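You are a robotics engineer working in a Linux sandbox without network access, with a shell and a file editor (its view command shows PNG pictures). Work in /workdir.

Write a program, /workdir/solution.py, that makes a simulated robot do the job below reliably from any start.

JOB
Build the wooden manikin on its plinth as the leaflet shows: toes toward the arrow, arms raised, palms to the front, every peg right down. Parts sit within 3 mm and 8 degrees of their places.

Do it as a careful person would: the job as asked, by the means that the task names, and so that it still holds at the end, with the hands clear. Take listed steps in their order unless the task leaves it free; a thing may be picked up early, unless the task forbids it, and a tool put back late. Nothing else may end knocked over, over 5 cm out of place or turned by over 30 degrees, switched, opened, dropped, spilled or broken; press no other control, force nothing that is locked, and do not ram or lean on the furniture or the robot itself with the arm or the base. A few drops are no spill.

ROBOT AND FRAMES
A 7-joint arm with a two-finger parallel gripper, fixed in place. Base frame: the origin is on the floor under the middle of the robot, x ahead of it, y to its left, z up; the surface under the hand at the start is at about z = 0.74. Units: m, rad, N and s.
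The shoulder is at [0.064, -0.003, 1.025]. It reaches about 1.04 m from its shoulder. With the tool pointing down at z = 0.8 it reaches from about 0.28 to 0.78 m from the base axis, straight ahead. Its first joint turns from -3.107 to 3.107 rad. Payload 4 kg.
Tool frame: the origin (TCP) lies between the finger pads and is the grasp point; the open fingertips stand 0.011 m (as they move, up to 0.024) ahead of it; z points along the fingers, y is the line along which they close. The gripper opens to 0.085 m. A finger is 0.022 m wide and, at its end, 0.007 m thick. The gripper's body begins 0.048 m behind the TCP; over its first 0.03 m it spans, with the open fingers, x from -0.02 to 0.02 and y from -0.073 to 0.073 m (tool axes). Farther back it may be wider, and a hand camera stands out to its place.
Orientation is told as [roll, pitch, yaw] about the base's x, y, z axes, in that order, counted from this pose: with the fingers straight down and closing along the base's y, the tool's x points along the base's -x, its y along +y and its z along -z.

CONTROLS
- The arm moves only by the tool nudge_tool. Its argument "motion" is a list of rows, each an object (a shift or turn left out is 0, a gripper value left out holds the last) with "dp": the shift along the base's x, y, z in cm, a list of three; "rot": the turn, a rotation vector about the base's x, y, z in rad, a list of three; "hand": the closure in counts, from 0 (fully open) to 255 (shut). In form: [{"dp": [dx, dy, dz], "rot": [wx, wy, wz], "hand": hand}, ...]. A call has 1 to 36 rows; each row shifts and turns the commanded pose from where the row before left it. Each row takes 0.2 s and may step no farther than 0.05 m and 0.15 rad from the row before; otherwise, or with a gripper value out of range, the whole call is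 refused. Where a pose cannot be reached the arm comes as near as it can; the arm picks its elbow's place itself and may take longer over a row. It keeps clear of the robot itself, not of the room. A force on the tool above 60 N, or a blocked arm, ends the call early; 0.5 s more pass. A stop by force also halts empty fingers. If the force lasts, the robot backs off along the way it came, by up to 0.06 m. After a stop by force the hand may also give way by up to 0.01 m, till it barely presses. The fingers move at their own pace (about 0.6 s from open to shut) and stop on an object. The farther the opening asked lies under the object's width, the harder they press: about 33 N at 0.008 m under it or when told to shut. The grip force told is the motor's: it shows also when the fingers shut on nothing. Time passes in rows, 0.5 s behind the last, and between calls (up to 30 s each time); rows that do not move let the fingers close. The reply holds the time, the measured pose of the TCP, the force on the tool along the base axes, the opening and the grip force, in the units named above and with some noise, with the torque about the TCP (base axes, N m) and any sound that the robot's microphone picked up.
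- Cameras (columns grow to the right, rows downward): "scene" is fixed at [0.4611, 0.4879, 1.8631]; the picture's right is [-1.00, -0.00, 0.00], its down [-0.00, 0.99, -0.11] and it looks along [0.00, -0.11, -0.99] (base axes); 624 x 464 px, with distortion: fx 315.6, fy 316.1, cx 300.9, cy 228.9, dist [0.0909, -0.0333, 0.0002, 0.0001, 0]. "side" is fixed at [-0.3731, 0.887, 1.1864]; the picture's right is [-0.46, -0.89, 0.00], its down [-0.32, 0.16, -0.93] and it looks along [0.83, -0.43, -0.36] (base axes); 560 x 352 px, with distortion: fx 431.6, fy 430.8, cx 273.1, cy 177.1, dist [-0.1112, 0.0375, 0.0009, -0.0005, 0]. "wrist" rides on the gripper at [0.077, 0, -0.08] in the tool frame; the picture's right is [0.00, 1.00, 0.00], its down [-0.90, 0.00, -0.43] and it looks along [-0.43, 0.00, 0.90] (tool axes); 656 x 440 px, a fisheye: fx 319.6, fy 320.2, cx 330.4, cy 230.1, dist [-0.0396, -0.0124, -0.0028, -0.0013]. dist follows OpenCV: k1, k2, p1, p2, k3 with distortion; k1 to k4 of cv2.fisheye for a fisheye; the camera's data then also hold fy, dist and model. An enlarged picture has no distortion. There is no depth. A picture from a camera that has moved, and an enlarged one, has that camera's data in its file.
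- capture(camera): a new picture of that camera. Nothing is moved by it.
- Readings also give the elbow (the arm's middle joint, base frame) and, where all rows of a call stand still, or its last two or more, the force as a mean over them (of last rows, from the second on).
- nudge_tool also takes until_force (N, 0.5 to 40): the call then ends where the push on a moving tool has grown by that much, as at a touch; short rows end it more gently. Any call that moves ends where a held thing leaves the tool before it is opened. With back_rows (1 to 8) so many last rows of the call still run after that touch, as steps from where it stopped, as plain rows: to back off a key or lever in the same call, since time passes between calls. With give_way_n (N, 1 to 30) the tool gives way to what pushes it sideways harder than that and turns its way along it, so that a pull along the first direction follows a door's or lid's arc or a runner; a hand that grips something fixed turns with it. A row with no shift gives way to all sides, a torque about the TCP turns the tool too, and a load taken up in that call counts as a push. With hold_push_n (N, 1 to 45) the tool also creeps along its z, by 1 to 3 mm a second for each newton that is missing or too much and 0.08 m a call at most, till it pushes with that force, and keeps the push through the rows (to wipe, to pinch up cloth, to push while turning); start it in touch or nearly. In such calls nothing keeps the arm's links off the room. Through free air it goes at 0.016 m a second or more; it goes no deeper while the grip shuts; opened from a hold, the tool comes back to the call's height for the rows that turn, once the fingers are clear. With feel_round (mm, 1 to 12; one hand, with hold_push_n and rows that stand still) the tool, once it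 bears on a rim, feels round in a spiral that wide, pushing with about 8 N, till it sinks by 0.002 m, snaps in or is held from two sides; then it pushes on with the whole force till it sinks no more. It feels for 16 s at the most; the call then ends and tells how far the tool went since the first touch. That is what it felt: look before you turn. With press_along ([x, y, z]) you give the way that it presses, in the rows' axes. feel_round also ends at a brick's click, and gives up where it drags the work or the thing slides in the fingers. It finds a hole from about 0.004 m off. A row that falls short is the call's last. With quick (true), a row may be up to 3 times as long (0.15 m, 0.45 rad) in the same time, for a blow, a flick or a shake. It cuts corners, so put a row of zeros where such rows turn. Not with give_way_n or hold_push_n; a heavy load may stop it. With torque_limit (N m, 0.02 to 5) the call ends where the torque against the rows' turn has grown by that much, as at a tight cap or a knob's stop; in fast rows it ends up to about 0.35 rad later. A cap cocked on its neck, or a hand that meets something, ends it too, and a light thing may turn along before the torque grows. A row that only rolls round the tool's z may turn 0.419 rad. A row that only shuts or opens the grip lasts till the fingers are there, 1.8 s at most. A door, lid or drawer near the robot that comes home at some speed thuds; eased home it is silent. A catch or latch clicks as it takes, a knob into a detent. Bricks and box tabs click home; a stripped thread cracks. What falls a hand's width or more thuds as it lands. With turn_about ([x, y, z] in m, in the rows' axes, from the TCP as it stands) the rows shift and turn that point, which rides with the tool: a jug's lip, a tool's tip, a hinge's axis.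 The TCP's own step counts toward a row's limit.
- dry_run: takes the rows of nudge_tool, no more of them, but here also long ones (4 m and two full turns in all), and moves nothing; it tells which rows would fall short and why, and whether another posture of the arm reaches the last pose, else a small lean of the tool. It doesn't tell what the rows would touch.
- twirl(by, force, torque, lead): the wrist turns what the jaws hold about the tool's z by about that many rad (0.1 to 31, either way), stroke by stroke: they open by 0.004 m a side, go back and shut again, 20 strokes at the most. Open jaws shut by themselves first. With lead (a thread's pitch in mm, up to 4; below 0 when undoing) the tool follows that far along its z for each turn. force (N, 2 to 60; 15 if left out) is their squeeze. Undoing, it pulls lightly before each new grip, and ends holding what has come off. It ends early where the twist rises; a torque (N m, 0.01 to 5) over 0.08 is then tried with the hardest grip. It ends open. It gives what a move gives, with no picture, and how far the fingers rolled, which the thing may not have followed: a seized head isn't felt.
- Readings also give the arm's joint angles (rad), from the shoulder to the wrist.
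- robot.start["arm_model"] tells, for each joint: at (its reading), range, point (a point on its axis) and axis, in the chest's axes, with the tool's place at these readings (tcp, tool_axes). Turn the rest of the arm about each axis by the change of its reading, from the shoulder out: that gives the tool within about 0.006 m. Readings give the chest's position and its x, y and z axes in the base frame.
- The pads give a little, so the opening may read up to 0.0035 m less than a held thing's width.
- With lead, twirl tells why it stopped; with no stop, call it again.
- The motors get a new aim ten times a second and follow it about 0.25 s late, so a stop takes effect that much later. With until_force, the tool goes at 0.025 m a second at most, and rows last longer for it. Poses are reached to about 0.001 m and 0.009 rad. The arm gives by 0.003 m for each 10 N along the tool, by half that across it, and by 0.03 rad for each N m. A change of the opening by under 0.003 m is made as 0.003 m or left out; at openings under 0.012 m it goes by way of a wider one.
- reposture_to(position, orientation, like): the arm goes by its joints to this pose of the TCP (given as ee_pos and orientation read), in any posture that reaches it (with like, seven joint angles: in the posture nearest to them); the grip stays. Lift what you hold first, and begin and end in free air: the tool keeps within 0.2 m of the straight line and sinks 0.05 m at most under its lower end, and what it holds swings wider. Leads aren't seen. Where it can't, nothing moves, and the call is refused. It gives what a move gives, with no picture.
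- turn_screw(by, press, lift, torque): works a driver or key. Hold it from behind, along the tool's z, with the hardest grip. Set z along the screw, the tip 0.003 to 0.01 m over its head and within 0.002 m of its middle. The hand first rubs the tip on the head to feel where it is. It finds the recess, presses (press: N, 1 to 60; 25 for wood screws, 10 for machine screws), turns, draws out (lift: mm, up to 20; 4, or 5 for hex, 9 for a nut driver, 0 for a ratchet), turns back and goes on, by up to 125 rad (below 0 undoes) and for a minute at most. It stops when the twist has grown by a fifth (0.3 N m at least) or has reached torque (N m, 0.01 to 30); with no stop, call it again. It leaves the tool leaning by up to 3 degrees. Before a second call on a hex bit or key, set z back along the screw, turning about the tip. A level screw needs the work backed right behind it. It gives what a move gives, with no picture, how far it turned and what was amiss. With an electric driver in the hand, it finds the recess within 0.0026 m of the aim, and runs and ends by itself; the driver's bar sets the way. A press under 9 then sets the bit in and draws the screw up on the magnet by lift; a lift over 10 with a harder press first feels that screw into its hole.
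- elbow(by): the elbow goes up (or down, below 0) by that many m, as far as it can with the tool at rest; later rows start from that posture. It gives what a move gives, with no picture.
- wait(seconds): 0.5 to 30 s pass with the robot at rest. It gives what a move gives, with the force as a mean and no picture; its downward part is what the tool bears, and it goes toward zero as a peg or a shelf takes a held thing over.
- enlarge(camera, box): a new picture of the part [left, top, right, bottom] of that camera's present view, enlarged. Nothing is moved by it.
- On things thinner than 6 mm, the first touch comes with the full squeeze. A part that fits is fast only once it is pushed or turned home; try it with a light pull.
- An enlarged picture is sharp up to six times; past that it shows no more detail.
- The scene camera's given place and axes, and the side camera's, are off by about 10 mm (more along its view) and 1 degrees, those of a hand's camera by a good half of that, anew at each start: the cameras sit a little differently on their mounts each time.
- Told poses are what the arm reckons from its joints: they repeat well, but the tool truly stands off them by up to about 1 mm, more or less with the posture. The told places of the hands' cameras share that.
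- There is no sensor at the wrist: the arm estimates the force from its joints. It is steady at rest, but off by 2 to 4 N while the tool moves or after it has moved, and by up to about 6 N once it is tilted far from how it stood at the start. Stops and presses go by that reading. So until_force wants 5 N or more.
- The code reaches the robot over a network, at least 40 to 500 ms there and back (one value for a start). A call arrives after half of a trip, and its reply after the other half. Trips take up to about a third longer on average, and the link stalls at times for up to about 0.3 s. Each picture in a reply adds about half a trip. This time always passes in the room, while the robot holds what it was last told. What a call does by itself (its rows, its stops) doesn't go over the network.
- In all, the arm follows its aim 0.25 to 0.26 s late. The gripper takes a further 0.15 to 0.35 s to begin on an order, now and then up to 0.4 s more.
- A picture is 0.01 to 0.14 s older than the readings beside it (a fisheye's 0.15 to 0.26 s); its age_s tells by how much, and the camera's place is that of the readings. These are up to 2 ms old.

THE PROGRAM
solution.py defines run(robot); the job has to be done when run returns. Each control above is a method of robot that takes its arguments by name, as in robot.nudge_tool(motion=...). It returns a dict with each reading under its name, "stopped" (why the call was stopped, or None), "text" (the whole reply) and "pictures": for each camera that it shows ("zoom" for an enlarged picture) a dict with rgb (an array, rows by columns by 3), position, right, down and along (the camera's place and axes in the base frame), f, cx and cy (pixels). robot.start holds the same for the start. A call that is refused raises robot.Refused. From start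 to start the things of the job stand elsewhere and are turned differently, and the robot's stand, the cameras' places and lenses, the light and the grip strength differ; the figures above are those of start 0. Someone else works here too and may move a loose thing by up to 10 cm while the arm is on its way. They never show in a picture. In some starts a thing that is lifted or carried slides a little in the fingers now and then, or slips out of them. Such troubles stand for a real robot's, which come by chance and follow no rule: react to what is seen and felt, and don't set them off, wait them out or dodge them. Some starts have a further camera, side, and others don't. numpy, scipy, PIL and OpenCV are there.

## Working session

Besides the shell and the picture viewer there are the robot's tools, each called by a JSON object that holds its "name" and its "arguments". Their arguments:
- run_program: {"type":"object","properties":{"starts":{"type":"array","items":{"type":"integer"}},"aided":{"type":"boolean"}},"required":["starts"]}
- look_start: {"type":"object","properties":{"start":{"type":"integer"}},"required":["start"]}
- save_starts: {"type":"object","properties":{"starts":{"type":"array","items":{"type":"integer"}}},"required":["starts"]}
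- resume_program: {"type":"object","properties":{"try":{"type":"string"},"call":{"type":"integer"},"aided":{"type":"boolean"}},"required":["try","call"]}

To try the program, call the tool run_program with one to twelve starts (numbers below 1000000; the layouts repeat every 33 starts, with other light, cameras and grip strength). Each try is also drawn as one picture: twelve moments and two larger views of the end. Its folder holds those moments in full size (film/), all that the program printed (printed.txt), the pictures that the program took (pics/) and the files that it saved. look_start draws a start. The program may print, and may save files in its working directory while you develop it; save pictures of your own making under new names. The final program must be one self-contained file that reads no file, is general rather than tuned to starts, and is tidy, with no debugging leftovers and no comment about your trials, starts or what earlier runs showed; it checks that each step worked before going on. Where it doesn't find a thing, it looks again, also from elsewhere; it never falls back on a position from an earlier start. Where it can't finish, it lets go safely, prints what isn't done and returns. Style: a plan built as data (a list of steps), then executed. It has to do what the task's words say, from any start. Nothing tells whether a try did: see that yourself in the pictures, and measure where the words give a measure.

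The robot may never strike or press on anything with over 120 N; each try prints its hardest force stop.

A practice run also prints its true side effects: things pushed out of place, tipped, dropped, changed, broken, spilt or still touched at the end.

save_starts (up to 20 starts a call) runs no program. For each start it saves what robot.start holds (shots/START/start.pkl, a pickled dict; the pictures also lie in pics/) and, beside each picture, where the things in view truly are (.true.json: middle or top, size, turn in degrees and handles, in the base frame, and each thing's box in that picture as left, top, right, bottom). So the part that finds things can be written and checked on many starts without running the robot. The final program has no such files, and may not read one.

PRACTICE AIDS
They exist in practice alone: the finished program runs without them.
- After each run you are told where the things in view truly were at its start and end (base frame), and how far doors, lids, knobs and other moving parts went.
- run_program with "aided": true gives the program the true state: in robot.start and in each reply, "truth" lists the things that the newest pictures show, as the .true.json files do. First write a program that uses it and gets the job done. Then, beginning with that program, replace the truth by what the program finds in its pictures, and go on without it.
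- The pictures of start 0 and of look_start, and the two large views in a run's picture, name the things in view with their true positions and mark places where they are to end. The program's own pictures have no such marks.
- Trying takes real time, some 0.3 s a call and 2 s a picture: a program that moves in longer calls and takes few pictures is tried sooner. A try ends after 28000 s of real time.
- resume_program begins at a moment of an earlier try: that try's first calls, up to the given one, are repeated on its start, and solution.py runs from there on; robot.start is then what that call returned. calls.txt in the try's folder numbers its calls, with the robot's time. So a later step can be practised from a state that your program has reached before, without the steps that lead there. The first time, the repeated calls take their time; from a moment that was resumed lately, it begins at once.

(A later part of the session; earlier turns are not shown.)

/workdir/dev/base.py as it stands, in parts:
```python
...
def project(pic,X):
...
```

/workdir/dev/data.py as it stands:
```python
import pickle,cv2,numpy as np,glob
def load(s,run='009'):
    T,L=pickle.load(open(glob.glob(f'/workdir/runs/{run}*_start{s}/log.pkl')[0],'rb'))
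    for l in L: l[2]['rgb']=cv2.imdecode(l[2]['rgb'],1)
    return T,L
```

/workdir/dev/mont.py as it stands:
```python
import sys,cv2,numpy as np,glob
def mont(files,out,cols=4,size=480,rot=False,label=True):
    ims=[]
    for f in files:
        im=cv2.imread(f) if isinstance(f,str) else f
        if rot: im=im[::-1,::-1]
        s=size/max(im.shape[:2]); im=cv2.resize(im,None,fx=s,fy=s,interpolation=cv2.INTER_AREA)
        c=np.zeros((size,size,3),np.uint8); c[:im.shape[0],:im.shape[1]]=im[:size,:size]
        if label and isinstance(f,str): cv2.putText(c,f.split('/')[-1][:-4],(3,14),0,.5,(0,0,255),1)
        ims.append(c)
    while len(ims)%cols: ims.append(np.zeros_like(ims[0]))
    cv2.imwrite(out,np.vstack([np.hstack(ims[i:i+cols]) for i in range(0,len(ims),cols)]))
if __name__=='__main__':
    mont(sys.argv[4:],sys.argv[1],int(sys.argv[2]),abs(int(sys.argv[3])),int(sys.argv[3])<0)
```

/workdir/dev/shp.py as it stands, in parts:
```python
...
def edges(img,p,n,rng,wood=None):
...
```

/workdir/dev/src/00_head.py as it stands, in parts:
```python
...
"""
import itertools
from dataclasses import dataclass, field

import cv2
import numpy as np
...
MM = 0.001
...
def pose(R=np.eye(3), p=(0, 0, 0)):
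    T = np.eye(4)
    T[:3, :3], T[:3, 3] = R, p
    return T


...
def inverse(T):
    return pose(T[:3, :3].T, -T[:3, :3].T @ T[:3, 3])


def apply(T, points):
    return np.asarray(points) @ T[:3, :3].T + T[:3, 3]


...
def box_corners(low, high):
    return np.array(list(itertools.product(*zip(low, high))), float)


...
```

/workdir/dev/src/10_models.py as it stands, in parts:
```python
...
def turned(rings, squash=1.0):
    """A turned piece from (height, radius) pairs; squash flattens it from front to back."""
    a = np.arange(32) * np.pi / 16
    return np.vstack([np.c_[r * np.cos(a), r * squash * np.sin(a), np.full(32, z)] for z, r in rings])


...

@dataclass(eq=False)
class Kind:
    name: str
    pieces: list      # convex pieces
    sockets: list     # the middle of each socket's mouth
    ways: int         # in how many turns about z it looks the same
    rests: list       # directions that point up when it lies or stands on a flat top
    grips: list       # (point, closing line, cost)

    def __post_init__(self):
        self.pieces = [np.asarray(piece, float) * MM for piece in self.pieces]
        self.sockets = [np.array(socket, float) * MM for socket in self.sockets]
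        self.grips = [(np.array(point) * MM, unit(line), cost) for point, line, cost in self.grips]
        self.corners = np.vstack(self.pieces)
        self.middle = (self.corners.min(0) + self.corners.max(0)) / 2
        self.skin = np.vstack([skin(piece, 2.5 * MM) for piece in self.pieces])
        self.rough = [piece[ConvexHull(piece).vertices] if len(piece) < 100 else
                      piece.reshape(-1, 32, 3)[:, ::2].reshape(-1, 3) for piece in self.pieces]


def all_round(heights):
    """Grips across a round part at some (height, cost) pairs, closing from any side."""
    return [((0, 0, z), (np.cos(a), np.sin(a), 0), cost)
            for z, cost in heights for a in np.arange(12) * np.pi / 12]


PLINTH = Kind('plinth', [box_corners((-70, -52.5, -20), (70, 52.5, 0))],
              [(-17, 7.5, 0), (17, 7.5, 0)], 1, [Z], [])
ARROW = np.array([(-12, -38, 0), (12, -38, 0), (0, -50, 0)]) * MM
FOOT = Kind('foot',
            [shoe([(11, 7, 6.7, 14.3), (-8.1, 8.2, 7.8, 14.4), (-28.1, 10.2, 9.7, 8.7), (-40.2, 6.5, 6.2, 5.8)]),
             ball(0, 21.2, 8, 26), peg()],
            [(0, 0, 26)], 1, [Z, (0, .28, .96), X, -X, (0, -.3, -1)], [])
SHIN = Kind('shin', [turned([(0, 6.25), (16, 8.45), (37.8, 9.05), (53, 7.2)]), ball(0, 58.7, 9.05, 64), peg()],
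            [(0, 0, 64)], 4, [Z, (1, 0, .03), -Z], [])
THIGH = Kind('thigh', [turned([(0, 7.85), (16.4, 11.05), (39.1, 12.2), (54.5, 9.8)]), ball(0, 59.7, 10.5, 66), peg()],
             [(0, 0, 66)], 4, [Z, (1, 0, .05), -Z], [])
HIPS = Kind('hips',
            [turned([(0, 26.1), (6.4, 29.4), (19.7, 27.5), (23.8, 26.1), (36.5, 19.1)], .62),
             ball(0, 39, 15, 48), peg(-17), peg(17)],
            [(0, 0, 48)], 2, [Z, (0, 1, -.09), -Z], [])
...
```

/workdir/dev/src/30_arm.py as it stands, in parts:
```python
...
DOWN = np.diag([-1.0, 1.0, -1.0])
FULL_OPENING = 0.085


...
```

```bash
cd /workdir/dev; cat > /workdir/tmp/s.py <<'E'
import pickle,json,numpy as np,glob
np.set_printoptions(precision=3,suppress=True,linewidth=200)
for s in range(33):
    st=pickle.load(open(f'/workdir/shots/{s}/start.pkl','rb'))
    T={}
    for f in glob.glob(f'/workdir/shots/{s}/pics/*.true.json'):
        for t in json.load(open(f))['things']: T[tuple(t['centre'])]=t
    P=np.array(list(T)); e=np.array(st['ee_pos']); h=np.arctan2(e[1],e[0])
    az=np.degrees(np.arctan2(P[:,1],P[:,0])-h); r=np.hypot(P[:,0],P[:,1])
    pl=[t for t in T.values() if 'plinth' in t['name']]
    c=np.cos(h),np.sin(h); u=P[:,0]*c[0]+P[:,1]*c[1]; v=-P[:,0]*c[1]+P[:,1]*c[0]
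    p=pl[0]['centre'] if pl else [0,0,0]
    print(s,len(T),'ee',e,'h %.0f'%np.degrees(h),'az %.0f %.0f'%(az.min(),az.max()),'r %.2f %.2f'%(r.min(),r.max()),'u %.2f %.2f v %.2f %.2f'%(u.min(),u.max(),v.min(),v.max()),'pl az %.0f r %.2f'%(np.degrees(np.arctan2(p[1],p[0])-h),np.hypot(*p[:2])),'yaw %.0f'%(pl[0]['yaw']-np.degrees(h)+90) if pl else '')
from data import load
T,L=load(0); p=L[1][2]; print({k:v for k,v in p.items() if k!='rgb'}); p=L[0][2]; print({k:v for k,v in p.items() if k!='rgb'})
E
PYTHONPATH=/workdir/dev python /workdir/tmp/s.py
```

```text
0 16 ee [0.321 0.33  0.987] h 46 az -35 28 r 0.45 0.87 u 0.45 0.82 v -0.43 0.41 pl az -1 r 0.64 yaw 4
1 16 ee [0.46  0.099 1.047] h 12 az -2 74 r 0.38 0.82 u 0.18 0.78 v -0.02 0.69 pl az 28 r 0.52 yaw 41
2 16 ee [0.509 0.042 1.063] h 5 az -10 76 r 0.41 0.79 u 0.12 0.78 v -0.12 0.62 pl az 26 r 0.61 yaw 249
3 16 ee [ 0.384 -0.302  1.015] h -38 az -10 81 r 0.36 0.79 u 0.07 0.79 v -0.12 0.58 pl az 28 r 0.51 yaw 295
4 16 ee [0.518 0.135 1.02 ] h 15 az -66 18 r 0.34 0.83 u 0.22 0.65 v -0.66 0.21 pl az -22 r 0.51 yaw 254
5 16 ee [0.305 0.344 1.075] h 48 az -87 -6 r 0.29 0.74 u 0.02 0.68 v -0.68 -0.04 pl az -38 r 0.42 yaw -34
6 16 ee [0.34  0.385 1.031] h 49 az -45 30 r 0.41 0.82 u 0.34 0.77 v -0.47 0.29 pl az -4 r 0.64 yaw -8
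7 16 ee [0.508 0.069 1.054] h 8 az -50 31 r 0.37 0.75 u 0.26 0.70 v -0.46 0.27 pl az -10 r 0.48 yaw 90
8 16 ee [ 0.502 -0.006  1.052] h -1 az 1 66 r 0.37 0.77 u 0.23 0.72 v 0.02 0.55 pl az 39 r 0.52 yaw -43
9 16 ee [ 0.542 -0.034  1.017] h -4 az 12 84 r 0.45 0.84 u 0.08 0.69 v 0.11 0.78 pl az 44 r 0.60 yaw 49
10 16 ee [0.156 0.395 0.987] h 68 az -66 12 r 0.47 0.89 u 0.24 0.74 v -0.73 0.13 pl az -29 r 0.63 yaw -28
11 16 ee [0.456 0.06  1.085] h 7 az -2 73 r 0.35 0.81 u 0.16 0.80 v -0.02 0.59 pl az 24 r 0.52 yaw 42
12 16 ee [0.233 0.397 1.018] h 60 az -45 30 r 0.45 0.84 u 0.36 0.79 v -0.45 0.35 pl az -3 r 0.45 yaw 111
13 16 ee [0.193 0.417 1.078] h 65 az -57 13 r 0.43 0.80 u 0.26 0.77 v -0.59 0.14 pl az -17 r 0.55 yaw -21
14 16 ee [0.162 0.411 1.054] h 68 az -61 6 r 0.51 0.89 u 0.29 0.73 v -0.77 0.07 pl az -30 r 0.65 yaw -99
15 16 ee [0.01  0.377 1.077] h 89 az -83 -15 r 0.43 0.82 u 0.08 0.75 v -0.81 -0.20 pl az -47 r 0.59 yaw -34
16 16 ee [0.481 0.252 1.015] h 28 az -26 46 r 0.39 0.72 u 0.39 0.72 v -0.30 0.50 pl az 7 r 0.56 yaw 17
17 16 ee [0.425 0.114 1.036] h 15 az -11 58 r 0.45 0.90 u 0.35 0.89 v -0.14 0.71 pl az 26 r 0.60 yaw 34
18 16 ee [0.457 0.05  1.073] h 6 az -44 36 r 0.39 0.87 u 0.38 0.81 v -0.43 0.42 pl az -5 r 0.60 yaw -7
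19 16 ee [0.505 0.271 0.985] h 28 az -12 57 r 0.41 0.80 u 0.33 0.74 v -0.12 0.67 pl az 26 r 0.68 yaw 111
20 16 ee [0.435 0.149 1.087] h 19 az -61 14 r 0.34 0.77 u 0.33 0.75 v -0.60 0.18 pl az -19 r 0.50 yaw -19
21 16 ee [0.327 0.345 1.018] h 47 az -48 26 r 0.40 0.90 u 0.38 0.77 v -0.52 0.34 pl az -11 r 0.65 yaw -21
22 16 ee [0.463 0.213 1.043] h 25 az -21 57 r 0.36 0.77 u 0.32 0.75 v -0.17 0.61 pl az 17 r 0.58 yaw 30
23 16 ee [0.221 0.387 1.011] h 60 az -60 7 r 0.41 0.82 u 0.29 0.71 v -0.61 0.06 pl az -26 r 0.61 yaw -11
24 16 ee [0.491 0.061 1.003] h 7 az 8 70 r 0.38 0.78 u 0.17 0.76 v 0.09 0.65 pl az 41 r 0.51 yaw 38
25 16 ee [0.362 0.284 1.044] h 38 az -24 44 r 0.37 0.80 u 0.34 0.73 v -0.22 0.55 pl az 10 r 0.53 yaw 201
26 16 ee [0.048 0.457 1.043] h 84 az -80 -7 r 0.36 0.81 u 0.10 0.77 v -0.59 -0.06 pl az -43 r 0.46 yaw -30
27 16 ee [ 0.333 -0.316  1.065] h -44 az -0 87 r 0.37 0.71 u 0.04 0.56 v -0.00 0.65 pl az 52 r 0.41 yaw 132
28 16 ee [0.403 0.144 1.013] h 20 az -14 56 r 0.43 0.85 u 0.32 0.84 v -0.15 0.55 pl az 25 r 0.56 yaw -88
29 16 ee [0.388 0.199 0.982] h 27 az -21 51 r 0.41 0.87 u 0.31 0.86 v -0.25 0.50 pl az 10 r 0.45 yaw 129
30 16 ee [0.311 0.339 1.042] h 47 az -82 -7 r 0.51 0.88 u 0.09 0.71 v -0.81 -0.08 pl az -49 r 0.73 yaw 47
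31 16 ee [0.456 0.054 1.05 ] h 7 az 3 70 r 0.54 0.93 u 0.22 0.92 v 0.03 0.60 pl az 34 r 0.70 yaw 38
32 16 ee [ 0.46  -0.027  1.058] h -3 az -50 34 r 0.35 0.82 u 0.35 0.67 v -0.56 0.32 pl az -10 r 0.58 yaw -11Traceback (most recent call last):
  File "/workdir/tmp/s.py", line 14, in <module>
    from data import load
  File "/workdir/dev/data.py", line 1, in <module>
    import pickle,cv2,numpy as np,glob
ModuleNotFoundError: No module named 'cv2'
```

```bash
cd /workdir/dev; python - <<'E'
from data import load
import numpy as np
np.set_printoptions(precision=7)
T,L=load(0); p=L[1][2]; print({k:v for k,v in p.items() if k!='rgb'}); p=L[0][2]; print({k:v for k,v in p.items() if k!='rgb'})
from mont import mont
ims=[]
for s in (0,1,4,9,14,27):
    T,L=load(s); z=[l[2]['rgb'][...,::-1] for l in L if l[0]=='part']; ims+=z[1::5][:8]; ims+=[[l[2]['rgb'][...,::-1] for l in L if l[0]=='plinth'][1]]
mont(ims,'/workdir/tmp/a.png',9,215)
E
```

```text
{'position': array([ 0.5069, -0.0421,  1.1691]), 'right': array([-0.0919, -0.9958, -0.0016]), 'down': array([-0.9945,  0.0919, -0.0508]), 'along': array([ 0.0509, -0.0031, -0.9987]), 'f': 1332.4, 'cx': 1546.4, 'cy': 376.1, 'age_s': 0.175}
{'position': array([ 0.5069, -0.0421,  1.1691]), 'right': array([-0.0919, -0.9958, -0.0016]), 'down': array([-0.9945,  0.0919, -0.0508]), 'along': array([ 0.0508, -0.0031, -0.9987]), 'f': 319.6, 'cx': 330.4, 'cy': 230.1, 'fy': 320.2, 'dist': array([-0.0396, -0.0124, -0.0028, -0.0013]), 'model': 'fisheye', 'age_s': 0.198}
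```

View /workdir/tmp/a.png

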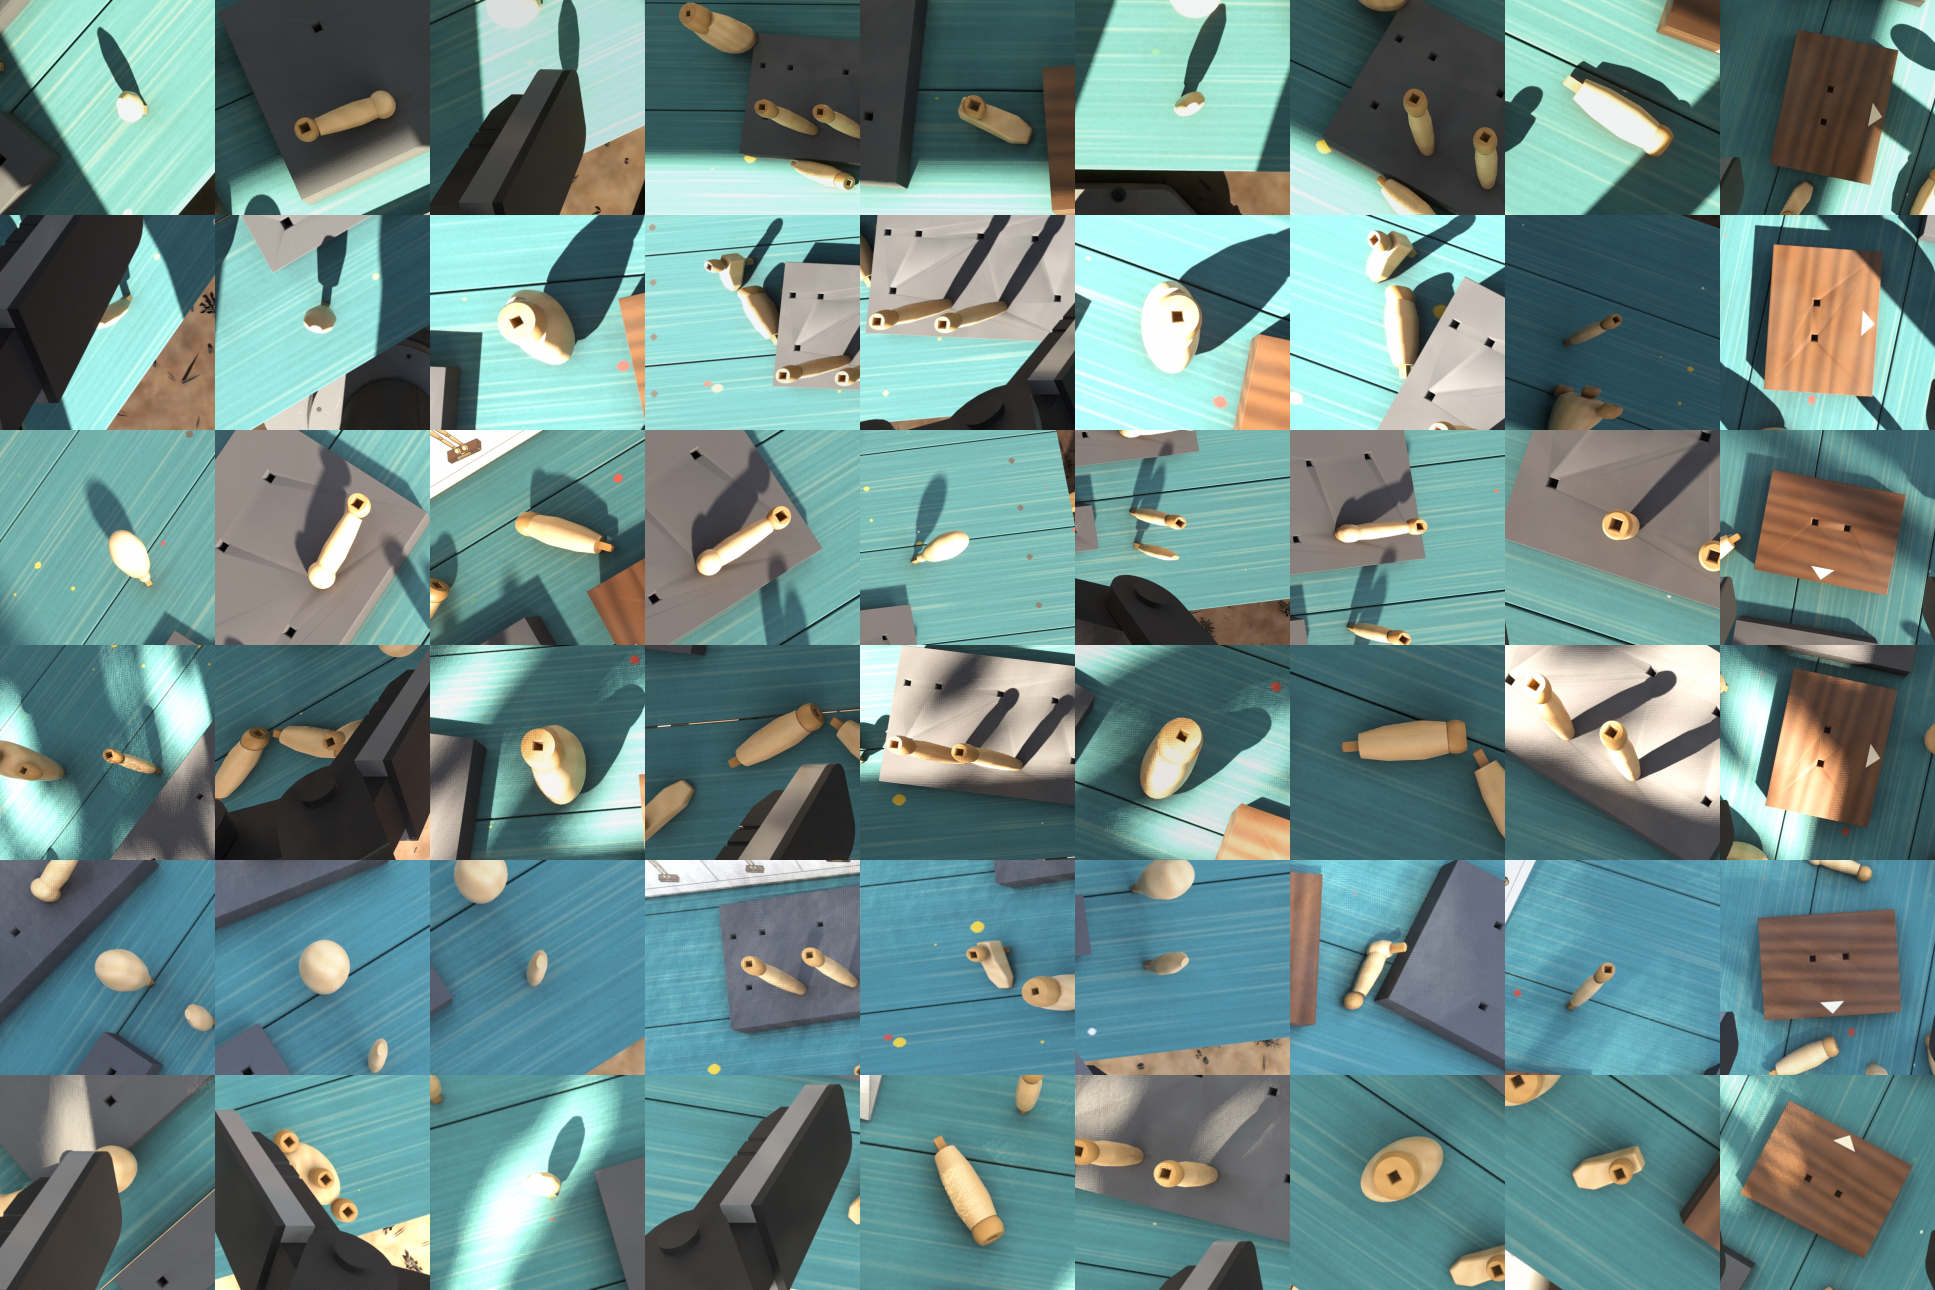

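```bash
cd /workdir/dev; python - <<'E'
import re
s=open('src/00_head.py').read()
s=s.replace("import itertools\nfrom dataclasses import dataclass, field\n","import itertools\nfrom dataclasses import dataclass\nfrom functools import lru_cache\n")
s=s.rstrip()+'''


def faces(corners):
    """The planes (normal, offset) that bound the convex hull of some corners."""
    planes = ConvexHull(corners).equations
    return planes[np.unique(np.round(planes * (300, 300, 300, 20000)), axis=0, return_index=True)[1]]


def beyond(planes, points):
    """How far points lie outside a convex solid; less than the truth off its edges."""
    return (points @ planes[:, :3].T + planes[:, 3]).max(-1)


def crosses(planes, eye, points):
    """Whether the line of sight to each point runs through a convex solid."""
    start = planes[:, :3] @ eye + planes[:, 3]
    rate = (points - eye) @ planes[:, :3].T + 1e-12
    share = -start / rate
    enter = np.where(rate < 0, share, 0).max(1)
    return enter < np.where(rate > 0, share, 1).min(1).clip(None, 1)

'''
open('src/00_head.py','w').write(s)
s=open('src/10_models.py').read()
s=s.replace("        self.rough =","        self.faces = [faces(piece) for piece in self.pieces]\n        self.radius = np.linalg.norm(self.corners - self.middle, axis=1).max()\n        self.rough =")
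s=s.rstrip()+'''


@dataclass(eq=False)
class Part:
    kind: Kind
    pose: np.ndarray

    @property
    def middle(self):
        return apply(self.pose, self.kind.middle)

    @property
    def skin(self):
        return apply(self.pose, self.kind.skin)


# ---------------------------------------------------------------- the gripper, in the tool's frame

FULL_OPENING = 0.085
PAD_LENGTH, PAD_WIDTH = 37.5 * MM, 22 * MM


def fingertip(opening):
    """How far the fingertips stand ahead of the TCP."""
    return np.sqrt(0.0575 ** 2 - (opening / 2 - 0.0055) ** 2) - 0.033


@lru_cache(maxsize=None)
def gripper_shape(opening_mm):
    w, tip = opening_mm / 2, fingertip(opening_mm * MM) / MM
    swing = np.arcsin((42.5 - 5.5) / 57.5) - np.arcsin((w - 5.5) / 57.5) - 0.13
    hinge = np.array([30.6 + 31.8 * np.cos(swing), -83 + 31.8 * np.sin(swing)])
    outlines = [(11, [(w, tip), (w + 7.5, tip), (w + 14.5, tip - 25), (w + 14.5, tip - 38), (w, tip - 38)]),
                (13.5, [(w + 2, tip - 37), (w + 16, tip - 33), (w + 32, tip - 47), (w + 2, tip - 50)]),
                (20, [(w + 2, tip - 40), (w + 32, tip - 47), hinge + (7, 0), (37, -95), (7, -80)])]
    pieces = [np.array([(x, side * y, z) for x in (-half, half) for y, z in outline])
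              for half, outline in outlines for side in (-1, 1)]
    pieces += [box_corners((-31, -25, -95), (31, 25, -60)),
               turned([(-85, 39), (-140, 39), (-155, 46), (-310, 46)])[::4] * (1.05, 1.05, 1),
               box_corners((-58, -18, -114), (0, 18, -74)),
               box_corners((0, -45, -165), (73, 45, -135)),
               np.vstack([box_corners((64, -14, -108), (100, 14, -83)), box_corners((30, -8, -125), (40, 8, -100))])]
    pieces = [piece * MM for piece in pieces]
    return pieces, [faces(piece) for piece in pieces]


def gripper(opening):
    """The convex pieces of the fingers, the body and the camera, and their faces."""
    return gripper_shape(round(opening / MM * 2) / 2)

'''
open('src/10_models.py','w').write(s)
s=open('src/30_arm.py').read().replace("FULL_OPENING = 0.085\n",""); open('src/30_arm.py','w').write(s)
E
cat > lib.py <<'E'
import glob,sys
_src=''.join(open(f).read() for f in sorted(glob.glob('/workdir/dev/src/*.py')))
open('/workdir/tmp/built.py','w').write(_src)
exec(compile(_src,'/workdir/tmp/built.py','exec'))
np.set_printoptions(precision=3,suppress=True,linewidth=200)
from mont import mont
import pickle,json,time
E
cat > /workdir/tmp/g.py <<'E'
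import sys; sys.path.insert(0,'/workdir/dev')
from lib import *
from base import project
ims=[]
def draw(im,pic,tool,op):
    for c in gripper(op)[0][:7 if pic.get('model')!='radial' else 20]:
        u=project(pic,apply(tool,skin(c,.004))); z=(apply(tool,skin(c,.004))-pic['position'])@pic['along']
        u=u[z>.01]
        cv2.polylines(im,[cv2.convexHull((u*8).astype(np.int32))],True,(0,0,255),1,cv2.LINE_AA,3)
    return im
st=pickle.load(open('/workdir/shots/4/start.pkl','rb'))
tool=pose(Rotation.from_euler('xyz',st['orientation']).as_matrix()@DOWN,st['ee_pos'])
w=st['pictures']['wrist']; ims.append(draw(w['rgb'][...,::-1].copy(),w,tool,.085))
mount=inverse(tool)@pose(np.c_[w['right'],w['down'],w['along']],w['position'])
for n,op in (('024',.0176),('145',.0176),('012',.0346),('178',.028)):
    j=json.load(open(f'/workdir/runs/010_start0/pics/{n}_zoom.json')); j={k:np.array(v) if isinstance(v,list) else v for k,v in j.items()}
    tool=pose(np.c_[j['right'],j['down'],j['along']],j['position'])@inverse(mount)
    ims.append(draw(cv2.imread(f'/workdir/runs/010_start0/pics/{n}_zoom.png'),j,tool,op))
mont(ims,'/workdir/tmp/a.png',3,600)
E
python /workdir/tmp/g.py; ls /workdir/runs/00[456]*/pics | head -40
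```

```text
/workdir/runs/004_start3/pics:
000_scene.json
000_scene.png
000_side.json
000_side.png
000_wrist.json
000_wrist.png
001_zoom.json
001_zoom.png
002_zoom.json
002_zoom.png
003_zoom.json
003_zoom.png
004_zoom.json
004_zoom.png
005_zoom.json
005_zoom.png
008_wrist.json
008_wrist.png

/workdir/runs/005_start3/pics:
000_scene.json
000_scene.png
000_side.json
000_side.png
000_wrist.json
000_wrist.png

/workdir/runs/006_start3/pics:
000_scene.json
000_scene.png
000_side.json
000_side.png
000_wrist.json
000_wrist.png
004_wrist.json
004_wrist.png
005_zoom.json
005_zoom.png
006_zoom.json
```

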